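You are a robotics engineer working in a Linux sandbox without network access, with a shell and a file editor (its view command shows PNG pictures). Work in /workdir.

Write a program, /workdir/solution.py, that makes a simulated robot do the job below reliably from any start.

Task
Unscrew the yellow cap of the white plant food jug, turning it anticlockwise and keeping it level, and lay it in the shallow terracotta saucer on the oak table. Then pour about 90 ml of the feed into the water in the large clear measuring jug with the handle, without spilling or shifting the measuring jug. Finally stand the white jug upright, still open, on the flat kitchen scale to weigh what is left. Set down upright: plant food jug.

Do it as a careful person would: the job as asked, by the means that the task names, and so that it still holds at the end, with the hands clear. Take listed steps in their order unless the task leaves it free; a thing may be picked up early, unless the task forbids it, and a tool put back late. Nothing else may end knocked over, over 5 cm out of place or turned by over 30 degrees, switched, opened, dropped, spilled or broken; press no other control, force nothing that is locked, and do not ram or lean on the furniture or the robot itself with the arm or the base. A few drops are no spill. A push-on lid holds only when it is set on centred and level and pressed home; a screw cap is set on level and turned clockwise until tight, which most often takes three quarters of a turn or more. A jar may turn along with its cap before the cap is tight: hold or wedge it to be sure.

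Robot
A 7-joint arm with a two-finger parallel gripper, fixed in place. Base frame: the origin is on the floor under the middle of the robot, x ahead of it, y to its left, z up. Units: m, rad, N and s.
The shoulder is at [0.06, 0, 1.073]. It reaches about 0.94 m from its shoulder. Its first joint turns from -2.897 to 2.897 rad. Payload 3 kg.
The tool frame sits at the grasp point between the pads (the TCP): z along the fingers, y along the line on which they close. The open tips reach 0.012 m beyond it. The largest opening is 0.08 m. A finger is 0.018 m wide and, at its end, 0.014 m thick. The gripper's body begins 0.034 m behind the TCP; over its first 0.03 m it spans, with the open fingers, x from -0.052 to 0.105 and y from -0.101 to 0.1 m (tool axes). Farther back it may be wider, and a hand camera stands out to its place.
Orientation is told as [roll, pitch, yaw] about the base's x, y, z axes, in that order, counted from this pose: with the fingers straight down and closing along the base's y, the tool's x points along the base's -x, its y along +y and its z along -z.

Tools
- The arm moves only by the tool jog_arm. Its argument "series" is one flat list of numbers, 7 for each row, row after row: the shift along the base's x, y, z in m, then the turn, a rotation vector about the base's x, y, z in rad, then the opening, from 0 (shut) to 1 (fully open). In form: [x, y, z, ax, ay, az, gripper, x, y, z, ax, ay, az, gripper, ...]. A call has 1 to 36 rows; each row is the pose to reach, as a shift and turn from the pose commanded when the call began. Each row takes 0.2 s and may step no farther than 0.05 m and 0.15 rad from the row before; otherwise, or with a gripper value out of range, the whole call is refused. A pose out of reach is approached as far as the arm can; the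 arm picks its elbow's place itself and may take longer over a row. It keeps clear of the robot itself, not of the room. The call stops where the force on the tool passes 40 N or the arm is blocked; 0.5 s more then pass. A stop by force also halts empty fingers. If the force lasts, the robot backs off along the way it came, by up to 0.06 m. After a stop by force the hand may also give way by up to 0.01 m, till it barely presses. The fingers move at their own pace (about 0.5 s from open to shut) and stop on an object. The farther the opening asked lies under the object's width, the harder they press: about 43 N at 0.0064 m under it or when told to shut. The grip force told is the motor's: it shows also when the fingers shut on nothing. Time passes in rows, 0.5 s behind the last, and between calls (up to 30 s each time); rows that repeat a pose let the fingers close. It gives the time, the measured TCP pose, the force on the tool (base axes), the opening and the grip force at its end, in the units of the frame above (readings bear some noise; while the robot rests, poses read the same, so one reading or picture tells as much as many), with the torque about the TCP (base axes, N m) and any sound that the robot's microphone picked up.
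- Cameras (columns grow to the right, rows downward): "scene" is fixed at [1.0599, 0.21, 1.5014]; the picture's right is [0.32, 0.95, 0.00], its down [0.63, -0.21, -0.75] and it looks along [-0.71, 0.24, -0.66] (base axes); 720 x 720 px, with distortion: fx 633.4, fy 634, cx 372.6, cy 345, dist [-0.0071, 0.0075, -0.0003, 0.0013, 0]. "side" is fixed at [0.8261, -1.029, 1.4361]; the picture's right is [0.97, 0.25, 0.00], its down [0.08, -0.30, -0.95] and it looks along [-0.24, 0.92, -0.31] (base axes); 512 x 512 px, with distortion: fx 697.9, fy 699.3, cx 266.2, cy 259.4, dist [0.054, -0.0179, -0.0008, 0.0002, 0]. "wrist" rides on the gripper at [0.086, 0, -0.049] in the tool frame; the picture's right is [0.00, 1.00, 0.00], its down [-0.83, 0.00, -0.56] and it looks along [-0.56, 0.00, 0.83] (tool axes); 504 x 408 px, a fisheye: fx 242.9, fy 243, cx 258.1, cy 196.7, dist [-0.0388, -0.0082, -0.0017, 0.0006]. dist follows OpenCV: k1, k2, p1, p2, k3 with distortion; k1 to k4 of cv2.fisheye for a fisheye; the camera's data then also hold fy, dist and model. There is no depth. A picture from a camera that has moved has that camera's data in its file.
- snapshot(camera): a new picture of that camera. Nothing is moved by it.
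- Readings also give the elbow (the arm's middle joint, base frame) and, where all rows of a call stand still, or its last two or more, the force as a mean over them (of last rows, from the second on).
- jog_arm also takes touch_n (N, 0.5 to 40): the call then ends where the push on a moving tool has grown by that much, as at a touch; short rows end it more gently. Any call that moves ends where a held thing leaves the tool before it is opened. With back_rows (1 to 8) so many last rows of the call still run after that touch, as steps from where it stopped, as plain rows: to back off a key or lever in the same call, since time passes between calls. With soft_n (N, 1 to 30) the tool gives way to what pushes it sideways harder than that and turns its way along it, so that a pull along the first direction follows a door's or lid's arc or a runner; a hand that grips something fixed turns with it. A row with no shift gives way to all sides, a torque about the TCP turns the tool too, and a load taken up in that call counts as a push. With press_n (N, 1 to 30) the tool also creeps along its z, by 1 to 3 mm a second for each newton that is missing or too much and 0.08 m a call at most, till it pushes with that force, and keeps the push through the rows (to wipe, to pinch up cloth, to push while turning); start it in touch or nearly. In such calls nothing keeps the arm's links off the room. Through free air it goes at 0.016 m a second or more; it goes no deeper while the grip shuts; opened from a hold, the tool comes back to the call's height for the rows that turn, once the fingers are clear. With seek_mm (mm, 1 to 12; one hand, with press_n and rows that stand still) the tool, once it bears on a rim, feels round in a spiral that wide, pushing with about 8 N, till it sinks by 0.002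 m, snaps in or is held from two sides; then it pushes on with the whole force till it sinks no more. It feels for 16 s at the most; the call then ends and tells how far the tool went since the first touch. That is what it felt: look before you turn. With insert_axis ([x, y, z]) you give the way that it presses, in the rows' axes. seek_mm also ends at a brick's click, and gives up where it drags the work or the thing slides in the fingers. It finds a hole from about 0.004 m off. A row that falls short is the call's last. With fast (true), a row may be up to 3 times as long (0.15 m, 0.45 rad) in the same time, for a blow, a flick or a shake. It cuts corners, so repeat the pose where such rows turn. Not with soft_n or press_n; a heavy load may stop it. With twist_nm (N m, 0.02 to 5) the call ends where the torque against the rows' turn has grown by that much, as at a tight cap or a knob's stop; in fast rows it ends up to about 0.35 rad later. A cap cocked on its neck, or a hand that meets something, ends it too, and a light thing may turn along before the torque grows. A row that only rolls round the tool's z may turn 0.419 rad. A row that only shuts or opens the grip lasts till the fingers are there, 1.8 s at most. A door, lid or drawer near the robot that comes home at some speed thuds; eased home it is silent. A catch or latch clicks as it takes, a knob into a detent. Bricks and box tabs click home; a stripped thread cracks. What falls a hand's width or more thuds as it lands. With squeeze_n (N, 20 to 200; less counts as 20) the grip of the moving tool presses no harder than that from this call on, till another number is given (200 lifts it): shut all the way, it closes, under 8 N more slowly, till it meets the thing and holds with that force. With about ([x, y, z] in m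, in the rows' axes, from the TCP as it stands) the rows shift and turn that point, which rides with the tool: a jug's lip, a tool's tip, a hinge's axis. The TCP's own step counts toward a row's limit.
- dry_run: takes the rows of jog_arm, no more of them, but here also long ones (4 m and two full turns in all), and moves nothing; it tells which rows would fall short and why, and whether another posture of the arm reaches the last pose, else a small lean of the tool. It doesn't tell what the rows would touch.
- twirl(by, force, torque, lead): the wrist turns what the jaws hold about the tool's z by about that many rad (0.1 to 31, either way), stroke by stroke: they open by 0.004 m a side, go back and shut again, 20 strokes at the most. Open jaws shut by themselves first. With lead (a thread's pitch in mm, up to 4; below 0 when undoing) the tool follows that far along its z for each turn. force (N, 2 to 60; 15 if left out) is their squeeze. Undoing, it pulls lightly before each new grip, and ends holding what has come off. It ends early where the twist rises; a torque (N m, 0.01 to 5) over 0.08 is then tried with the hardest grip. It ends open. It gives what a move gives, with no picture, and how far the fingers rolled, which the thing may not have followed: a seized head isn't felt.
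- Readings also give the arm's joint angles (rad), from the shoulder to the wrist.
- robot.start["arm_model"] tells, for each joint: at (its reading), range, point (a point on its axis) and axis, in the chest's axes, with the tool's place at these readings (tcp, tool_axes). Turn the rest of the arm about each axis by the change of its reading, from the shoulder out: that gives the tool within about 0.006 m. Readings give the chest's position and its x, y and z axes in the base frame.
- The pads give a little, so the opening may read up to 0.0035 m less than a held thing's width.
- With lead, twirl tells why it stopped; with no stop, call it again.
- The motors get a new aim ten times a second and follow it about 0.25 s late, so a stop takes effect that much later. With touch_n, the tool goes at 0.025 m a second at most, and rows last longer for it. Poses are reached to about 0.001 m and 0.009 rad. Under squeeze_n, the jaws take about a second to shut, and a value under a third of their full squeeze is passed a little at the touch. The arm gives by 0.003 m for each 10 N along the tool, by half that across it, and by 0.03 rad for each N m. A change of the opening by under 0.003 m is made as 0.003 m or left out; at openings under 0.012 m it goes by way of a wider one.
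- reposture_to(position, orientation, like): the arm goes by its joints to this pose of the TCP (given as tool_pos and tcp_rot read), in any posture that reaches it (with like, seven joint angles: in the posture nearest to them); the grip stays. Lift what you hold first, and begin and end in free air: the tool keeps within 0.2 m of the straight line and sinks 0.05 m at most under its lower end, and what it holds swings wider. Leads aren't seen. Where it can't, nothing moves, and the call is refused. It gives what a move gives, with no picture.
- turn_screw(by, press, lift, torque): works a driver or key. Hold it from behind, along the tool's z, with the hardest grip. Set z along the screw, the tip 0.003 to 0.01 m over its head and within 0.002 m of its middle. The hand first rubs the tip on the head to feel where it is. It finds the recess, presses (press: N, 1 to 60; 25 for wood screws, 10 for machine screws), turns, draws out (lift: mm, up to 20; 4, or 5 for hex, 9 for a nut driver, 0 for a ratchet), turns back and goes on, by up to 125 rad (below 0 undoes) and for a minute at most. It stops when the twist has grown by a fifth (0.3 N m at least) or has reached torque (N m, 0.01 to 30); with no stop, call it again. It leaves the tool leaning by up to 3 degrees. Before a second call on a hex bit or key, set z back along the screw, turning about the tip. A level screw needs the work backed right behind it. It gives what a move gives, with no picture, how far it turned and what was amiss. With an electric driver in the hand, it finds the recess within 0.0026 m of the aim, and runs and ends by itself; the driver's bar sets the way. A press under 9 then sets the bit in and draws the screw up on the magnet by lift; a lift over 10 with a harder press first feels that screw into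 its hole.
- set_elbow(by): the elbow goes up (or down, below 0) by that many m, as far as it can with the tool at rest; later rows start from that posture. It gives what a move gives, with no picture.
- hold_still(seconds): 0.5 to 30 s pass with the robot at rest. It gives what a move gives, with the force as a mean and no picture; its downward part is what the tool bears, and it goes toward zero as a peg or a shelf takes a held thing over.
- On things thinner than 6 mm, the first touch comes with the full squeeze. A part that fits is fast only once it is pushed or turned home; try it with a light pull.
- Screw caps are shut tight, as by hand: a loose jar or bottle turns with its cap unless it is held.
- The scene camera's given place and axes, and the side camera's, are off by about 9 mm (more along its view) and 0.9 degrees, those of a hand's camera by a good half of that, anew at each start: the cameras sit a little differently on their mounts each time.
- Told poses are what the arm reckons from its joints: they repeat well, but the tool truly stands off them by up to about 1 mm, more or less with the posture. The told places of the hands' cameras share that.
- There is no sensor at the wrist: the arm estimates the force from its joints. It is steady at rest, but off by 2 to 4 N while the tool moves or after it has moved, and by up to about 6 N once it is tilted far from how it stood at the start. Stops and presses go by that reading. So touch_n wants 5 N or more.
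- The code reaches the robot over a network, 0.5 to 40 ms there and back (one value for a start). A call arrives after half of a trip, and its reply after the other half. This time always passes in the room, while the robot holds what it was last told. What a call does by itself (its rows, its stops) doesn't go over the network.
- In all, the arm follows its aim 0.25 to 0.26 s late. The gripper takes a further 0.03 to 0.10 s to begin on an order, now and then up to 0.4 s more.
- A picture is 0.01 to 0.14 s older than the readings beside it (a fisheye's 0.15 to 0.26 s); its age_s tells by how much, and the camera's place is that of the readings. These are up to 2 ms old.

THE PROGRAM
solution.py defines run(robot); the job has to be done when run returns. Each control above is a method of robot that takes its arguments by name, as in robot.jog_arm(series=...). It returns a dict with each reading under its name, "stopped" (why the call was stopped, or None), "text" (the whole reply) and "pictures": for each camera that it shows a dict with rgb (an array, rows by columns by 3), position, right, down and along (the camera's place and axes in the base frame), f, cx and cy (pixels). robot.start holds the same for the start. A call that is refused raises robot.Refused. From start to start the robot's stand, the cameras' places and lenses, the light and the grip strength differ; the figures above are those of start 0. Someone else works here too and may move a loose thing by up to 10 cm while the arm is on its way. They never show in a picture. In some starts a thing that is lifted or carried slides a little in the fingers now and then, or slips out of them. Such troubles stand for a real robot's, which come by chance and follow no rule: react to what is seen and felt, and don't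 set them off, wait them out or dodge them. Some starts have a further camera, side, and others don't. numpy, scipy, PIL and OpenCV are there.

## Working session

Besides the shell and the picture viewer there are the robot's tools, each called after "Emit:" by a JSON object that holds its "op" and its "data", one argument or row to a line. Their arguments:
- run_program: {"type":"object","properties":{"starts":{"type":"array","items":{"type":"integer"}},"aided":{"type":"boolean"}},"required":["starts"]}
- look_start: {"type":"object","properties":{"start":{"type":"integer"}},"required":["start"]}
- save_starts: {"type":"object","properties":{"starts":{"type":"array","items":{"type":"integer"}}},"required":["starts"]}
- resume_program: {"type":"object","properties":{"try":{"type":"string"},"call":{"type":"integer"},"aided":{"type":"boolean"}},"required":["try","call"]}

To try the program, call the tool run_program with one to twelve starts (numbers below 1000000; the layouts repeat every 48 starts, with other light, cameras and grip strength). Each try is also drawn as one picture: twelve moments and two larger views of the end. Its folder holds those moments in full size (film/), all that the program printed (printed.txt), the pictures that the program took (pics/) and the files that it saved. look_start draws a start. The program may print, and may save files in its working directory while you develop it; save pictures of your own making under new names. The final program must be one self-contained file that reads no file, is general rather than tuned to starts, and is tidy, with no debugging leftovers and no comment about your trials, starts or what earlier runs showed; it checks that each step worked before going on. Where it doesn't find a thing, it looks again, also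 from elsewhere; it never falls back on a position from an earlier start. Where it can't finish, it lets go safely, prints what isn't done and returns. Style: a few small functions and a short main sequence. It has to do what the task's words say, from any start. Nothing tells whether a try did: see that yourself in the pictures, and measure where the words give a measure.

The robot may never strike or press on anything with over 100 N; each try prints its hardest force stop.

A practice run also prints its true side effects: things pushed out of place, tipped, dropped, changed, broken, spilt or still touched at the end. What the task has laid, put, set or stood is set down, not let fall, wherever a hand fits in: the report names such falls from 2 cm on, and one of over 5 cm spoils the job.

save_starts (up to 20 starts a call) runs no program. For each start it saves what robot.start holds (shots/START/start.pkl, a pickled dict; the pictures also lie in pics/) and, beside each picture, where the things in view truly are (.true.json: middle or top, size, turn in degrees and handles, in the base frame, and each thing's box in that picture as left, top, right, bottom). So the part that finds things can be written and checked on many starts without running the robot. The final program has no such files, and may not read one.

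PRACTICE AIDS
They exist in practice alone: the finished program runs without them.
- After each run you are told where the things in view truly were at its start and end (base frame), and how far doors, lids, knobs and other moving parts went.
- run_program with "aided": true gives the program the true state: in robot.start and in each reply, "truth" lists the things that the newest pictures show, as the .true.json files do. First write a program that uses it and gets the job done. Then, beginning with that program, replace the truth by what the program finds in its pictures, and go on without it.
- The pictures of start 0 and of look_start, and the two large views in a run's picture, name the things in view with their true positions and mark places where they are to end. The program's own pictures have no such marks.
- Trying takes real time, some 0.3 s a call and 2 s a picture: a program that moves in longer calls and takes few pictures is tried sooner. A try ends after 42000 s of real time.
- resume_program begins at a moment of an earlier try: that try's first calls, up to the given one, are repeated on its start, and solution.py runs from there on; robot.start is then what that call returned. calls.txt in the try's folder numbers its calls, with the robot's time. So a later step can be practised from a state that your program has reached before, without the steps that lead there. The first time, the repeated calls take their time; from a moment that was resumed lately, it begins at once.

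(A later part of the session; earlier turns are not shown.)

View /workdir/view/m.png

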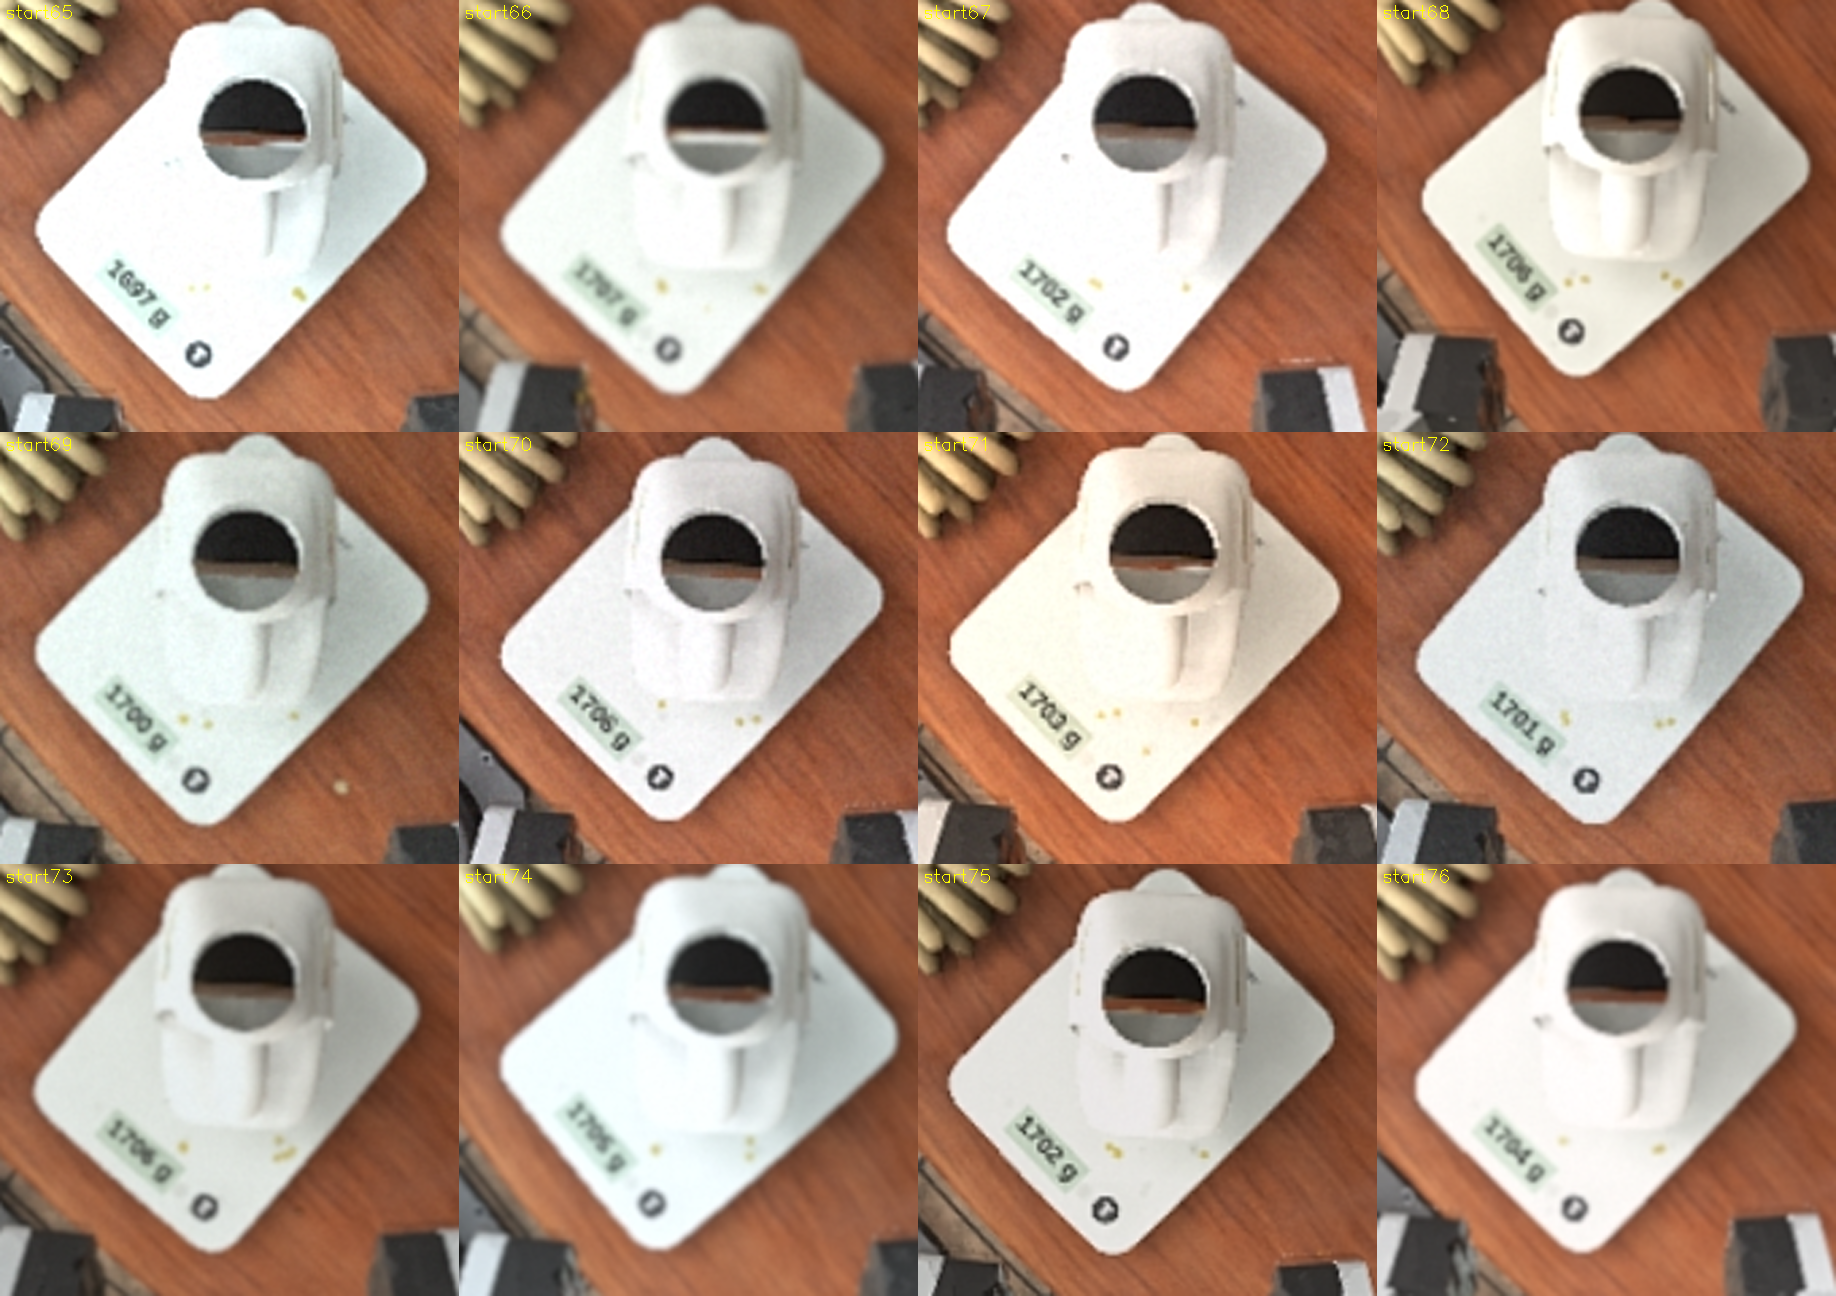

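View /workdir/view/m2.png

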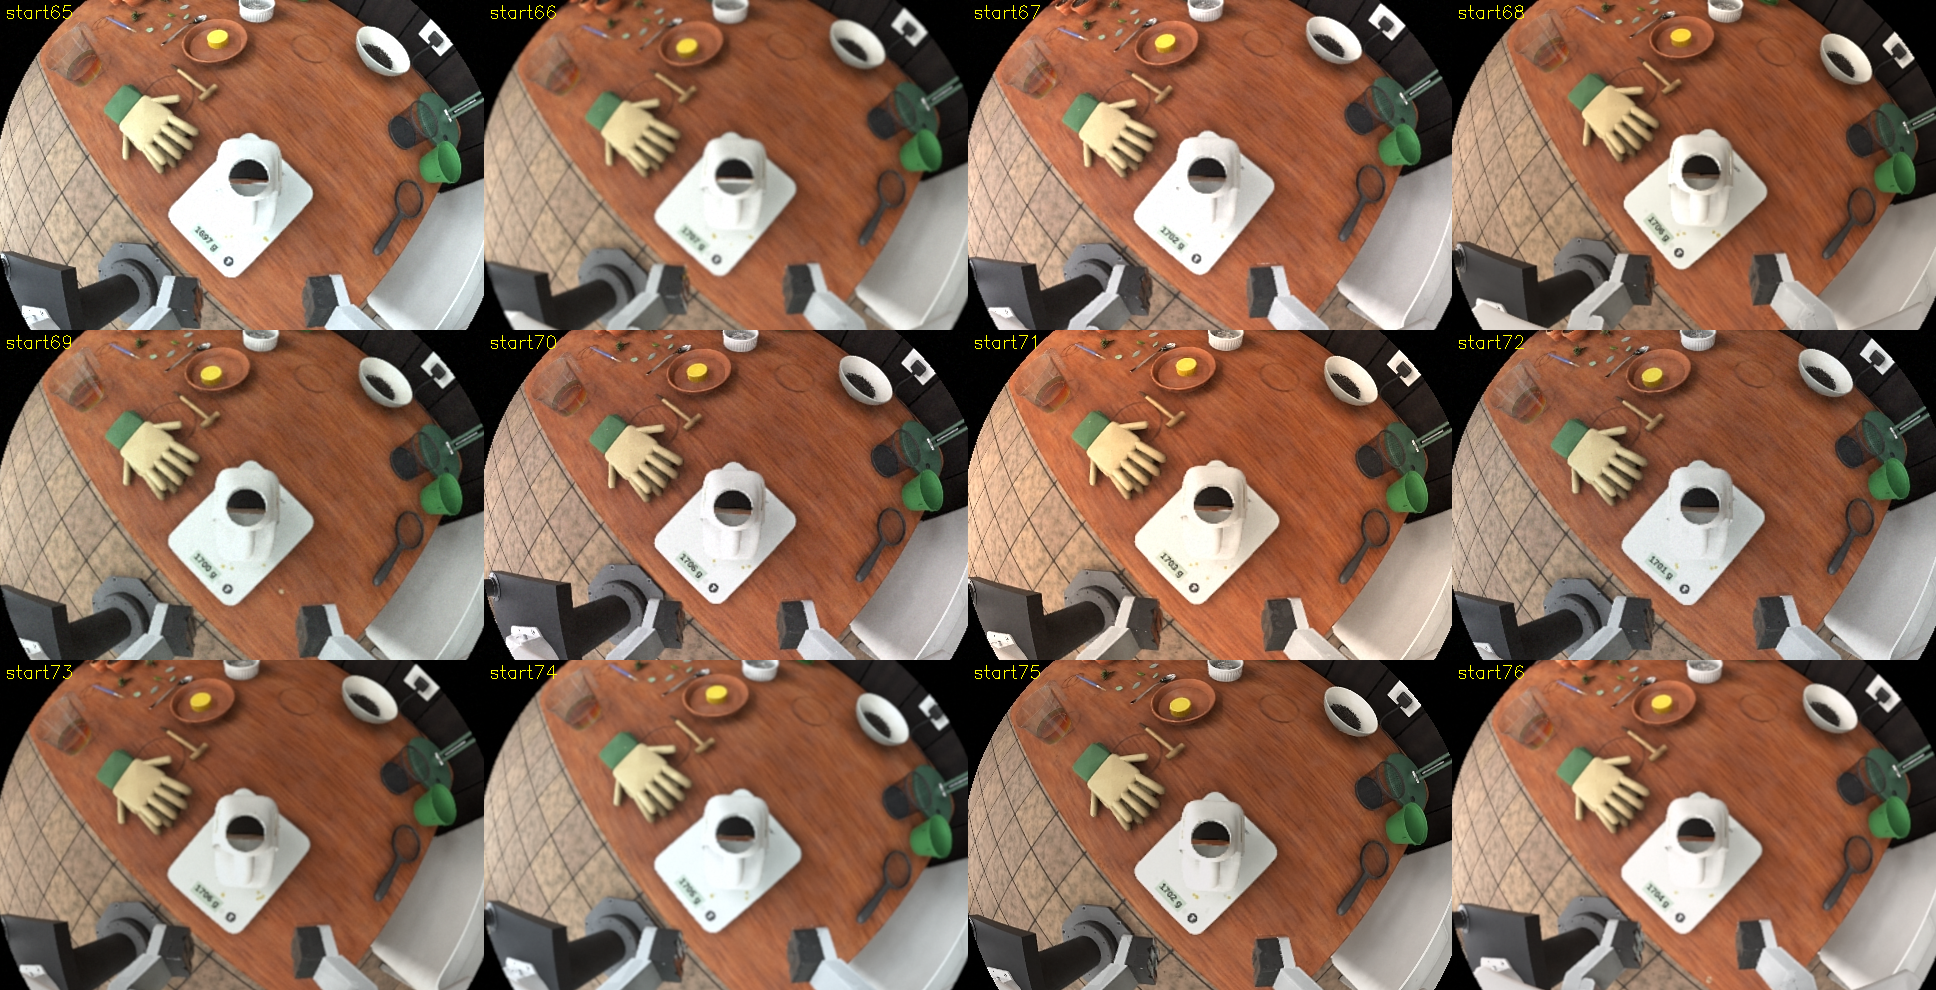

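```bash
cd /workdir; export PYTHONPATH=$PYTHONPATH:dev; python - <<'E'
import glob,difflib
def seq(n): return [l.split() for l in open(f'runs/043_start{n}/calls.txt') if l[0].isdigit()]
for n in range(65,77):
    s=seq(n); snaps=[i for i,l in enumerate(s) if l[-1]=='snapshot']
    print(n,len(snaps),[b-a-1 for a,b in zip([-1]+snaps,snaps)])
s=seq(76); print(' '.join(l[0]+':'+l[1]+('S' if l[-1]=='snapshot' else '') for l in s[32:135]))
E
ls runs/043_start76/pics/*wrist.png | xargs -n1 basename | tr '\n' ' '
```

```text
65 44 [2, 1, 1, 1, 1, 1, 1, 1, 1, 1, 7, 6, 10, 3, 1, 1, 1, 1, 1, 1, 1, 1, 1, 21, 1, 6, 2, 18, 2, 1, 1, 1, 1, 0, 1, 1, 1, 1, 1, 1, 10, 5, 20, 17]
66 44 [2, 1, 1, 1, 1, 1, 1, 1, 1, 1, 7, 6, 8, 3, 1, 1, 1, 1, 1, 1, 1, 1, 1, 22, 1, 6, 2, 18, 2, 1, 1, 1, 1, 0, 1, 1, 1, 1, 1, 1, 10, 5, 20, 17]
67 44 [2, 1, 1, 1, 1, 1, 1, 1, 1, 1, 7, 6, 11, 3, 1, 1, 1, 1, 1, 1, 1, 1, 1, 21, 1, 6, 2, 19, 2, 1, 1, 1, 1, 0, 1, 1, 1, 1, 1, 1, 10, 5, 20, 18]
68 44 [2, 1, 1, 1, 1, 1, 1, 1, 1, 1, 7, 6, 10, 3, 1, 1, 1, 1, 1, 1, 1, 1, 1, 27, 1, 6, 2, 18, 2, 1, 1, 1, 1, 0, 1, 1, 1, 1, 1, 1, 10, 5, 20, 17]
69 44 [2, 1, 1, 1, 1, 1, 1, 1, 1, 1, 7, 6, 9, 3, 1, 1, 1, 1, 1, 1, 1, 1, 1, 20, 1, 6, 2, 19, 2, 1, 1, 1, 1, 0, 1, 1, 1, 1, 1, 1, 10, 5, 20, 17]
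70 44 [2, 1, 1, 1, 1, 1, 1, 1, 1, 1, 7, 6, 9, 3, 1, 1, 1, 1, 1, 1, 1, 1, 1, 22, 1, 6, 2, 18, 2, 1, 1, 1, 1, 0, 1, 1, 1, 1, 1, 1, 10, 5, 20, 17]
71 44 [2, 1, 1, 1, 1, 1, 1, 1, 1, 1, 7, 6, 8, 3, 1, 1, 1, 1, 1, 1, 1, 1, 1, 20, 1, 6, 2, 19, 2, 1, 1, 1, 1, 0, 1, 1, 1, 1, 1, 1, 10, 5, 20, 17]
72 44 [2, 1, 1, 1, 1, 1, 1, 1, 1, 1, 7, 6, 9, 3, 1, 1, 1, 1, 1, 1, 1, 1, 1, 21, 1, 6, 2, 19, 2, 1, 1, 1, 1, 0, 1, 1, 1, 1, 1, 1, 10, 5, 20, 17]
73 44 [2, 1, 1, 1, 1, 1, 1, 1, 1, 1, 7, 6, 10, 3, 1, 1, 1, 1, 1, 1, 1, 1, 1, 21, 1, 6, 2, 18, 2, 1, 1, 1, 1, 0, 1, 1, 1, 1, 1, 1, 10, 5, 20, 17]
74 44 [2, 1, 1, 1, 1, 1, 1, 1, 1, 1, 7, 6, 9, 3, 1, 1, 1, 1, 1, 1, 1, 1, 1, 21, 1, 6, 2, 18, 2, 1, 1, 1, 1, 0, 1, 1, 1, 1, 1, 1, 10, 5, 20, 17]
75 44 [2, 1, 1, 1, 1, 1, 1, 1, 1, 1, 7, 6, 9, 3, 1, 1, 1, 1, 1, 1, 1, 1, 1, 21, 1, 6, 2, 18, 2, 1, 1, 1, 1, 0, 1, 1, 1, 1, 1, 1, 10, 5, 20, 18]
76 46 [2, 1, 1, 1, 1, 1, 1, 1, 1, 1, 7, 5, 5, 6, 6, 3, 1, 1, 1, 1, 1, 1, 1, 1, 1, 21, 1, 6, 2, 19, 2, 1, 1, 1, 1, 0, 1, 1, 1, 1, 1, 1, 10, 5, 20, 16]
33:58.9 34:61.9 35:61.9S 36:64.6 37:67.5 38:68.2 39:74.9 40:77.8 41:77.8S 42:78.5 43:86.3 44:87.4 45:89.1 46:92.4 47:95.3 48:95.3S 49:96.0 50:96.7 51:97.4 52:98.7 53:100.8 54:102.5 55:102.5S 56:103.4 57:106.3 58:109.2 59:109.2S 60:110.5 61:110.5S 62:113.4 63:113.4S 64:118.3 65:118.3S 66:122.7 67:122.7S 68:124.0 69:124.0S 70:129.6 71:129.6S 72:134.3 73:134.3S 74:140.0 75:140.0S 76:143.3 77:143.3S 78:145.7 79:147.6 80:149.7 81:151.6 82:154.1 83:155.8 84:162.3 85:164.4 86:165.1 87:165.8 88:166.5 89:167.2 90:167.9 91:169.4 92:170.5 93:172.0 94:173.1 95:174.4 96:177.7 97:185.4 98:190.7 99:190.7S 100:192.1 101:192.1S 102:195.4 103:197.9 104:200.2 105:203.3 106:205.4 107:209.1 108:209.1S 109:212.2 110:213.7 111:213.7S 112:214.4 113:215.1 114:215.8 115:216.5 116:217.2 117:217.9 118:218.6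 119:219.3 120:220.0 121:220.7 122:221.4 123:222.1 124:222.8 125:223.5 126:224.2 127:224.9 128:226.2 129:228.2 130:229.9 131:229.9S 132:231.8 133:234.3 134:234.3S 135:238.2
000_wrist.png 004_wrist.png 006_wrist.png 009_wrist.png 011_wrist.png 013_wrist.png 015_wrist.png 018_wrist.png 020_wrist.png 023_wrist.png 026_wrist.png 036_wrist.png 043_wrist.png 051_wrist.png 060_wrist.png 068_wrist.png 074_wrist.png 076_wrist.png 078_wrist.png 081_wrist.png 083_wrist.png 085_wrist.png 088_wrist.png 090_wrist.png 093_wrist.png 095_wrist.png 122_wrist.png 124_wrist.png 133_wrist.png 136_wrist.png 157_wrist.png 161_wrist.png 163_wrist.png 165_wrist.png 167_wrist.png 169_wrist.png 172_wrist.png 174_wrist.png 177_wrist.png 179_wrist.png 181_wrist.png 184_wrist.png 243_wrist.png 
```

```bash
cd /workdir; cmp solution.py dev/main.py && echo same; ls -la solution.py; ls runs | tail -5; ls runs/043; d=$(ls -d runs/043/*76* | head -1); echo $d; ls $d $d/pics; cat $d/printed.txt; cut -c1-220 $d/calls.txt | sed -n 20,70p
```

```text
same
-rw-r--r-- 1 agent agent 38046 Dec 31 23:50 solution.py
043_start72
043_start73
043_start74
043_start75
043_start76
ls: cannot access 'runs/043': No such file or directory
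ls: cannot access 'runs/043/*76*': No such file or directory
ls: cannot access '/pics': No such file or directory
cat: /printed.txt: No such file or directory
cut: /calls.txt: No such file or directory
```

```bash
cd /workdir; wc -l solution.py; cat solution.py | head -420
```

```text
846 solution.py
"""Uncap the plant food jug, lay the cap in the saucer, pour 90 ml into the measuring jug, and weigh the rest.

The jug is in the arm's way to the saucer, so the cap waits on the scale while the jug is stood aside.
In the names below, "jug" is the white plant food jug and "beaker" the clear measuring jug.
"""
from contextlib import suppress

import cv2
import numpy as np
from scipy.optimize import least_squares, minimize
from scipy.spatial.transform import Rotation

UP = np.array([0.0, 0.0, 1.0])
SHOULDER = np.array([0.06, 0.0, 0.0])       # the floor under the first joint
LENS = np.array([0.086, 0.0, -0.049])       # the wrist camera's place and line of sight, in tool axes
SIGHT = np.array([-0.56, 0.0, 0.83])
TABLE_Z = 0.72
PAN_Z = TABLE_Z + 0.018
RIM_Z = TABLE_Z + 0.145                     # the measuring jug's rim
CAP_RADIUS, CAP_HEIGHT = 0.024, 0.022
CAP_TOP = 0.191                             # above the jug's foot
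CAP_GRIP = 0.007                            # the pads hold the cap this far under its top
# The jug's own axes start under the neck, at its foot: x leads from the handle to the front, z up.
HOOK = np.array([-0.024, 0.0, 0.11])        # pads nearly shut here catch the handle's bar between them and the palm
HOOK_GAP = 0.008                            # shut any farther, they would jam in the handle's hole
LIP = np.array([0.0215, 0.0, 0.187])
TOE = np.array([0.06, 0.0, 0.0])
SLACK, SAG = 0.04, 0.19                     # the jug's nod against the hand when it stands and when it hangs
UPRIGHT, DRIPPING, BRIMMING = -11, 4, 36    # the hand's tilt in degrees, for a jug that hangs in it
DOSE, DOSE_TILT = 90.0, 51.0                # ml, and the tilt at which a full jug gives that much in one go
DRIPS = 8.0                                 # ml that run off the jug's outside after a pour
ML_PER_MM = 7.7                             # in the measuring jug, just above its water


class Failed(Exception):
    """A step did not work."""


# ---------------------------------------------------------------- geometry

def unit(angle):
    return np.stack([np.cos(angle), np.sin(angle), np.zeros_like(angle)], -1)


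def at(point, z):
    return np.array([point[0], point[1], z])


def wrap(angle, middle=0.0):
    return (angle - middle + np.pi) % (2 * np.pi) - np.pi + middle


def bearing(point):
    return np.arctan2(point[..., 1], point[..., 0] - SHOULDER[0])


def reach(point):
    return np.hypot(point[..., 1], point[..., 0] - SHOULDER[0])


def lies_at(found, place, within):
    return found is not None and np.linalg.norm((found - place)[:2]) < within


def polar(angle, radius, z):
    return at(SHOULDER + radius * unit(angle), z)


def spin(vector):
    return Rotation.from_rotvec(vector).as_matrix()


def hand(yaw, pitch=0.0):
    """Tool axes: fingers down, then raised by `pitch` with the camera on top, then turned by `yaw`."""
    return spin(yaw * UP) @ spin([0, pitch, 0]) @ np.diag([-1.0, 1.0, -1.0])


def circle(centre, radius, count=72):
    return centre + radius * unit(np.linspace(0, 2 * np.pi, count, endpoint=False))


def slab(back, front, z, half=0.0415, corner=0.016):
    return np.vstack([circle(np.array([x, y, z]), corner, 16)
                      for x in (back + corner, front - corner) for y in (corner - half, half - corner)])


def ball(x, z, radius=0.012):
    return np.vstack([circle(np.array([x, 0, z + radius * np.sin(a)]), radius * np.cos(a), 12)
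                      for a in np.linspace(-1.2, 1.2, 5)])


JUG_PARTS = [np.vstack(part) for part in (
    (slab(-0.059, 0.059, 0.004), slab(-0.059, 0.059, 0.082)),
    (slab(-0.012, 0.059, 0.08), slab(-0.012, 0.059, 0.125), circle(0.16 * UP, 0.023)),
    (circle(0.16 * UP, 0.0215), circle(0.178 * UP, 0.0215)),
    (ball(-0.045, 0.085), ball(-0.045, 0.12)),
    (ball(-0.045, 0.12), ball(-0.036, 0.137)),
    (ball(-0.036, 0.137), ball(-0.015, 0.148)))]


# ---------------------------------------------------------------- seeing

class View:
    """A picture with its camera model. `fix` corrects the camera's told place and axes."""

    def __init__(self, picture, fix=np.zeros(6)):
        self.picture = picture
        told = np.array([picture[key] for key in ("right", "down", "along")], float)
        self.position = np.array(picture["position"]) + fix[:3] @ told
        self.axes = spin(fix[3:]) @ told
        self.focus = np.array([picture["f"], picture.get("fy", picture["f"])])
        self.middle = np.array([picture["cx"], picture["cy"]])
        self.fisheye = picture.get("model") == "fisheye"
        self.terms = [1.0] + list(picture.get("dist", [])[:4 if self.fisheye else 2])

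    @property
    def rgb(self):
        return np.asarray(self.picture["rgb"], np.float32)

    def moved_by(self, offset):
        """The view in which all things seem to lie this much farther on."""
        return View({**self.picture, "position": self.position + offset})

    def bend(self, angle):
        """How far from the picture's middle, in focal lengths, a ray this far off the axis lands."""
        r = angle if self.fisheye else np.tan(np.minimum(angle, 1.0))
        return r * np.polyval(self.terms[::-1], r * r)

    def project(self, points):
        q = (points - self.position) @ self.axes.T
        side = np.hypot(q[..., 0], q[..., 1]) + 1e-12
        angle = np.minimum(np.arctan2(side, q[..., 2]), 1.5)
        return q[..., :2] * (self.bend(angle) / side)[..., None] * self.focus + self.middle

    def on_level(self, pixel, z):
        q = (pixel - self.middle) / self.focus
        side = np.hypot(*q) + 1e-12
        angles = np.linspace(0, 1.5 if self.fisheye else 1.0, 600)
        angle = np.interp(side, self.bend(angles), angles)
        ray = np.append(q / side * np.sin(angle), np.cos(angle)) @ self.axes
        return self.position + ray * (z - self.position[2]) / min(ray[2], -0.05)

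    def sample(self, image, points):
        pixels = self.project(points).astype(np.float32)
        return cv2.remap(image, pixels[..., 0], pixels[..., 1], cv2.INTER_LINEAR)

    def yellow(self):
        r, g, b = cv2.split(cv2.GaussianBlur(self.rgb, (0, 0), 0.7))
        return (np.minimum(r, g) - b) / (np.maximum(r, g) + 25) * (r > 0.9 * g) * (g > 0.62 * r)

    def white(self):
        return np.clip((self.rgb.min(2) / (self.rgb.max(2) + 20) - 0.5) / 0.22, 0, 1)


def blobs(mask, least):
    """The outlines of the mask's patches that span at least so many pixels."""
    outlines = cv2.findContours(mask.astype(np.uint8), cv2.RETR_LIST, cv2.CHAIN_APPROX_NONE)[0]
    return [o[:, 0].astype(np.float32) for o in outlines if cv2.contourArea(cv2.convexHull(o)) >= least]


def round_patches(view, mask, z, radius):
    """Where on level z, over the table, lie the mask's patches of about this radius; the most central first."""
    found = []
    for outline in blobs(mask, 30):
        pixel, size = cv2.minEnclosingCircle(outline)
        point = view.on_level(np.array(pixel), z)
        expected = cv2.minEnclosingCircle(view.project(circle(point, radius)).astype(np.float32))[1]
        r, g, b = view.sample(view.rgb, circle(at(point, TABLE_Z), 0.13)[None])[0].T
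        if (0.7 < size / expected < 1.5 and cv2.contourArea(outline) > 1.5 * size ** 2 and reach(point) < 1.0
                and np.mean(r - g > 0.27 * (r + 15)) > 0.2):
            found.append((np.linalg.norm(pixel - view.middle), point))
    return [point for _, point in sorted(found, key=lambda pair: pair[0])]


def tops_white_jug(view, point):
    return view.sample(view.white(), circle(point - 0.06 * UP, 0.036)[None]).mean() > 0.3


def spot_cap(view):
    """Roughly the top of the yellow cap that sits on a white jug."""
    return next((p for level in (0.36, 0.24)
                 for p in round_patches(view, view.yellow() > level, TABLE_Z + CAP_TOP + 0.015, CAP_RADIUS)
                 if tops_white_jug(view, p)), None)


def spot_loose_cap(view):
    """The middle of the cap where it lies at the table's height."""
    return next((p for level in (0.4, 0.3, 0.22, 0.15)
                 for p in round_patches(view, view.yellow() > level, TABLE_Z + 0.018, CAP_RADIUS)), None)


def spot_mouth(view):
    """The dark mouth of the open jug."""
    patches = round_patches(view, view.rgb.max(2) < 0.45 * np.percentile(view.rgb, 95), TABLE_Z + 0.18, 0.02)
    return next((p for p in patches if tops_white_jug(view, p)), None)


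def extents(pixels):
    """How far the pixels reach in 16 directions: right, down, left and up are 0, 4, 8 and 12."""
    return (pixels @ unit(np.arange(16) * np.pi / 8)[:, :2].T).max(0)


def cap_extents(view, top):
    rings = ((0, CAP_RADIUS - 0.0015), (0.002, CAP_RADIUS), (CAP_HEIGHT, CAP_RADIUS))
    return extents(view.project(np.vstack([circle(top - depth * UP, radius) for depth, radius in rings])))


def cap_outline(view, top):
    """The extents of the yellow patch that best suits a cap about there."""
    fine = cv2.resize(view.yellow(), None, fx=3, fy=3, interpolation=cv2.INTER_CUBIC)
    expected = cap_extents(view, top)
    width = expected[0] + expected[8]
    gaps = [extents((outline - 1) / 3) - expected
            for level in (0.28, 0.21, 0.15) for outline in blobs(fine > level, 2.5 * width ** 2)]
    gaps = [gap for gap in gaps if gap[0] + gap[8] < 0.6 * width and np.abs(gap).max() < 1.5 * width]
    best = min(gaps, key=lambda gap: np.std(gap[:8] + gap[8:]) + 0.2 * np.abs(gap).max(), default=None)
    return None if best is None else expected + best


def fit_cap(pictures, top, fix):
    """The top of a level cap and the camera's correction, which only several pictures may change."""
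    outlines = [cap_outline(View(p, fix), top) for p in pictures]
    if any(outline is None for outline in outlines):
        return None, fix
    leeway = np.repeat([0.014, 0.018], 3) * (1 if len(pictures) > 1 else 0.001)

    def misfit(x):
        gaps = [cap_extents(View(p, x[3:9]), x[:3]) + x[9] - o for p, o in zip(pictures, outlines)]
        return np.concatenate(gaps + [(x[3:9] - fix) / leeway, [x[9] / 0.5]])

    best = least_squares(misfit, np.r_[top, fix, 0], loss="soft_l1", f_scale=0.5, x_scale=[0.001] * 9 + [1])
    return (best.x[:3], best.x[3:9]) if np.abs(best.fun[:-7]).mean() < 1.6 else (None, fix)


def plan_grid(centre, size, step=0.002):
    offsets = np.arange(-size, size + step / 2, step)
    return centre + np.stack([*np.meshgrid(offsets, offsets), np.zeros((len(offsets),) * 2)], -1)


def grid_under(view, z):
    return plan_grid(at(view.on_level(view.middle, z), z), 0.46)


def ring_map(view, grid, radius, z):
    """For each cell of the grid, how well the edges on level z form a circle round it."""
    plan = np.log(view.sample(cv2.GaussianBlur(view.rgb, (0, 0), 0.7), grid * [1, 1, 0] + z * UP) + 15)
    gy, gx = np.gradient(cv2.GaussianBlur(plan, (0, 0), 0.6), 0.002, axis=(0, 1))
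    weight = 1 / ((gx * gx + gy * gy).sum(2) + 200)
    x, y, _ = np.moveaxis(plan_grid(np.zeros(3), 0.084), 2, 0)
    ring = np.exp(-((np.hypot(x, y) - radius) / 0.0025) ** 2)
    kernel = ring / ring.sum() * np.exp(2j * np.arctan2(y, x))
    return (cv2.filter2D((gx * gx - gy * gy).sum(2) * weight, -1, kernel.real)
            + cv2.filter2D(2 * (gx * gy).sum(2) * weight, -1, kernel.imag))


def redness(view, grid, blur):
    """How red the things at the grid's cells look, where 1 is the table's wood."""
    r, g, _ = cv2.split(view.sample(view.rgb, grid))
    red = (r - g) / (r + 15)
    return cv2.GaussianBlur(red / np.median(np.append(red[red > 0.25], 0.4)), (0, 0), blur / 0.002)


def peak(score, grid, least):
    best = np.unravel_index(np.argmax(score), score.shape)
    return grid[best] if score[best] > least else None


def spot_saucer(view):
    """Two rings, the rim and the floor, in a reddish patch."""
    grid = grid_under(view, TABLE_Z + 0.008)
    rings = ring_map(view, grid, 0.074, TABLE_Z + 0.028) + 0.5 * ring_map(view, grid, 0.056, TABLE_Z + 0.009)
    return peak(rings * (redness(view, grid, 0.025) > 0.6), grid, 0.62)


def spot_beaker(view):
    """The measuring jug: a wide rim above a disc of water, with wood all round."""
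    grid = grid_under(view, TABLE_Z + 0.015)
    rims, water = ring_map(view, grid, 0.06, RIM_Z), ring_map(view, grid, 0.051, TABLE_Z + 0.03)
    return peak(np.minimum(rims + water, 3.5 * rims) * (redness(view, grid, 0.08) > 0.45), grid, 0.7)


def spot_scale(view):
    """The middle of the pan, which lies a little off the middle of a white slab on the wood, away from its display."""
    grid = grid_under(view, PAN_Z)[::2, ::2]
    white, wood = view.sample(view.white(), grid), 1.0 * (redness(view, grid, 0.002) > 0.6)
    angles, scores = np.radians(np.arange(0, 180, 5)), []
    for angle in angles:
        beyond = (np.abs(plan_grid(np.zeros(3), 0.148, 0.004) @ spin(angle * UP)) - [0.11, 0.085, 1]).max(2)
        inside, border = np.abs(beyond + 0.008) < 0.008, np.abs(beyond - 0.01) < 0.008
        scores.append(cv2.filter2D(white, -1, inside / inside.sum()) * cv2.filter2D(wood, -1, border / border.sum()))
    middle = peak(np.max(scores, 0), grid, 0.55)
    if middle is None:
        return None
    length = unit(angles[np.argmax(np.max(scores, (1, 2)))])
    strip = plan_grid(np.zeros(3), 1, 0.05) @ [0.06 * np.cross(UP, length), 0.015 * length, UP]
    busy = [view.sample(view.rgb, middle + end * 0.085 * length + strip).std((0, 1)).sum() for end in (1, -1)]
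    return middle + length * (-0.017 if busy[0] > busy[1] else 0.017)


def spot_parking(view, saucer):
    """Bare table where the jug is in easy reach and out of the arm's way to the saucer."""
    grid = grid_under(view, TABLE_Z)
    room = 0.002 * cv2.distanceTransform((redness(view, grid, 0.002) > 0.6).astype(np.uint8), cv2.DIST_L2, 5)
    handy = (bearing(grid) < bearing(saucer) - 0.45) & (np.abs(reach(grid) - 0.67) < 0.09)
    return peak(handy * (np.minimum(room, 0.1) - 0.1 * np.abs(reach(grid) - 0.68)), grid, 0.062)


def drift(before, now, place, size):
    """How far the thing at a place was pushed between two pictures of a fixed camera, if the second shows it."""
    match = cv2.matchTemplate(now.sample(now.rgb, plan_grid(place, size + 0.12)),
                              before.sample(before.rgb, plan_grid(place, size)), cv2.TM_CCOEFF_NORMED)
    offset = peak(match, plan_grid(np.zeros(3), 0.12), 0.85)
    return np.zeros(3) if offset is None else offset


def liquid_edges(view, arcs):
    """For arcs one above the other, how sharply liquid gives way to wood at each."""
    r, g, _ = cv2.split(view.sample(view.rgb, arcs))
    return np.gradient(cv2.GaussianBlur(r - g, (0, 0), 1, sigmaY=3), axis=0).mean(1)


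def amount_added(before, now, beaker):
    """The ml by which the liquid's far edge rose between two pictures of a fixed camera; None if that is unclear."""
    away = np.arctan2(*(beaker - before.position)[1::-1])
    levels = np.arange(-0.03, 0.13, 0.0005)[:, None, None]
    wall = at(beaker, TABLE_Z) + levels * UP + (0.048 + 0.08 * levels) * unit(away + np.linspace(-1, 1, 41))
    arcs = max((wall + side * unit(away + np.pi / 2) for side in np.arange(-0.05, 0.05, 0.002)),
               key=lambda arcs: liquid_edges(before, arcs[:-60]).max())
    old = liquid_edges(before, arcs[:-60])
    new = liquid_edges(now, arcs)[np.argmax(old):][:60]
    amount = 0.5 * np.argmax(new) * ML_PER_MM
    tinted = np.abs(now.sample(now.rgb, arcs[:40]) - before.sample(before.rgb, arcs[:40])).mean() > 30
    return amount if new.max() > 0.35 * old.max() and (amount > 10 or not tinted) else None


class JugOutline:
    """Scores how well a pose of the jug puts its outline on the white edges in some views."""

    def __init__(self, views):
        self.views = views
        whites = [np.maximum(view.white(), view.yellow() > 0.4) for view in views]
        self.edges = [cv2.GaussianBlur(w, (0, 0), 1) - cv2.GaussianBlur(w, (0, 0), 3) for w in whites]

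    def score(self, foot, axes):
        total = 0.0
        for view, edges in zip(self.views, self.edges):
            mask = np.zeros(edges.shape, np.uint8)
            for part in JUG_PARTS:
                corners = np.round(16 * view.project(foot + part @ axes.T)).astype(np.int32)
                cv2.fillConvexPoly(mask, cv2.convexHull(corners), 255, cv2.LINE_AA, 4)
            total += np.vdot(edges, mask.astype(np.float32)) / 255
        return total

    def heading(self, foot, choices=np.radians(np.arange(0, 360, 3))):
        return max(choices, key=lambda heading: self.score(foot, spin(heading * UP)))

    def refine(self, pose_of, steps):
        """The best pose near pose_of(0), searched in steps of about these sizes."""
        best = np.zeros(len(steps))
        for size in (1.0, -0.5):
            simplex = best + np.vstack([0 * best, size * np.diag(steps)])
            best = minimize(lambda x: -self.score(*pose_of(x)), best, method="Nelder-Mead",
                            options={"initial_simplex": simplex, "maxfev": 40 * len(steps)}).x
        return pose_of(best)


# ---------------------------------------------------------------- moving

class Arm:
    """Keeps the commanded pose, the last readings and the wrist camera's correction."""

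    def __init__(self, robot):
        self.robot, self.grip, self.fix, self.rows_per_call = robot, 1.0, np.zeros(6), 36
        self.jug_origin = None              # where the jug in the hand was taken from
        self.read(robot.start)
        self.resync()

    def read(self, reply):
        self.tcp = np.array(reply["tool_pos"])
        self.axes = Rotation.from_euler("xyz", reply["tcp_rot"]).as_matrix() @ hand(0)
        self.push = reply["ft_force"][2]
        self.width = reply["opening"]
        self.roll = reply["joint angles"][6]

    def resync(self):
        self.aim = self.tcp, self.axes

    def follow(self, poses, **options):
        """Run through the poses; False if the arm was stopped."""
        for first in range(0, len(poses), self.rows_per_call):
            (place, axes), part = self.aim, poses[first:first + self.rows_per_call]
            rows = [[*(p - place), *Rotation.from_matrix(a @ axes.T).as_rotvec(), self.grip] for p, a in part]
            reply = self.robot.jog_arm(series=np.ravel(rows).tolist(), **options)
            self.read(reply)
            if reply["stopped"]:
                self.resync()
                return False
            self.aim = part[-1]
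        return True

    def shift(self, offset, turn=0.0, step=0.004, **options):
        """Go straight by the offset, turning about the vertical."""
        place, axes = self.aim
        count = int(max(np.linalg.norm(offset) / step, abs(turn) / 0.03)) + 1
        shares = np.arange(1, count + 1) / count
        return self.follow([(place + s * offset, spin(s * turn * UP) @ axes) for s in shares], **options)

    def travel(self, goal, axes=None, speed=0.045):
        """Swing smoothly round the shoulder to a pose in free air; False if the arm was stopped."""
        start, now = self.aim
        axes = now if axes is None else axes
        yaws = [wrap(np.arctan2(-now[0, 1], now[1, 1]), bearing(start) - self.roll),
                wrap(np.arctan2(-axes[0, 1], axes[1, 1]), bearing(goal) + 0.35)]
        turn = (yaws[1] - yaws[0]) * UP
        lean = Rotation.from_matrix(spin(-turn) @ axes @ now.T).as_rotvec()
        ends = np.array([[bearing(p), reach(p), p[2]] for p in (start, goal)])
        length = np.linalg.norm((ends[1] - ends[0]) * [ends[:, 1].max(), 1, 1])
        count = int(1.5 * max(length, (abs(turn[2]) + np.linalg.norm(lean)) / 3.2) / speed) + 2
        shares = np.minimum(np.arange(1, count + 3) / count, 1)
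        tuck = np.array([0, max(ends[:, 1].mean() - 0.57, 0) if abs(turn[2]) > 2 else 0, 0])
```

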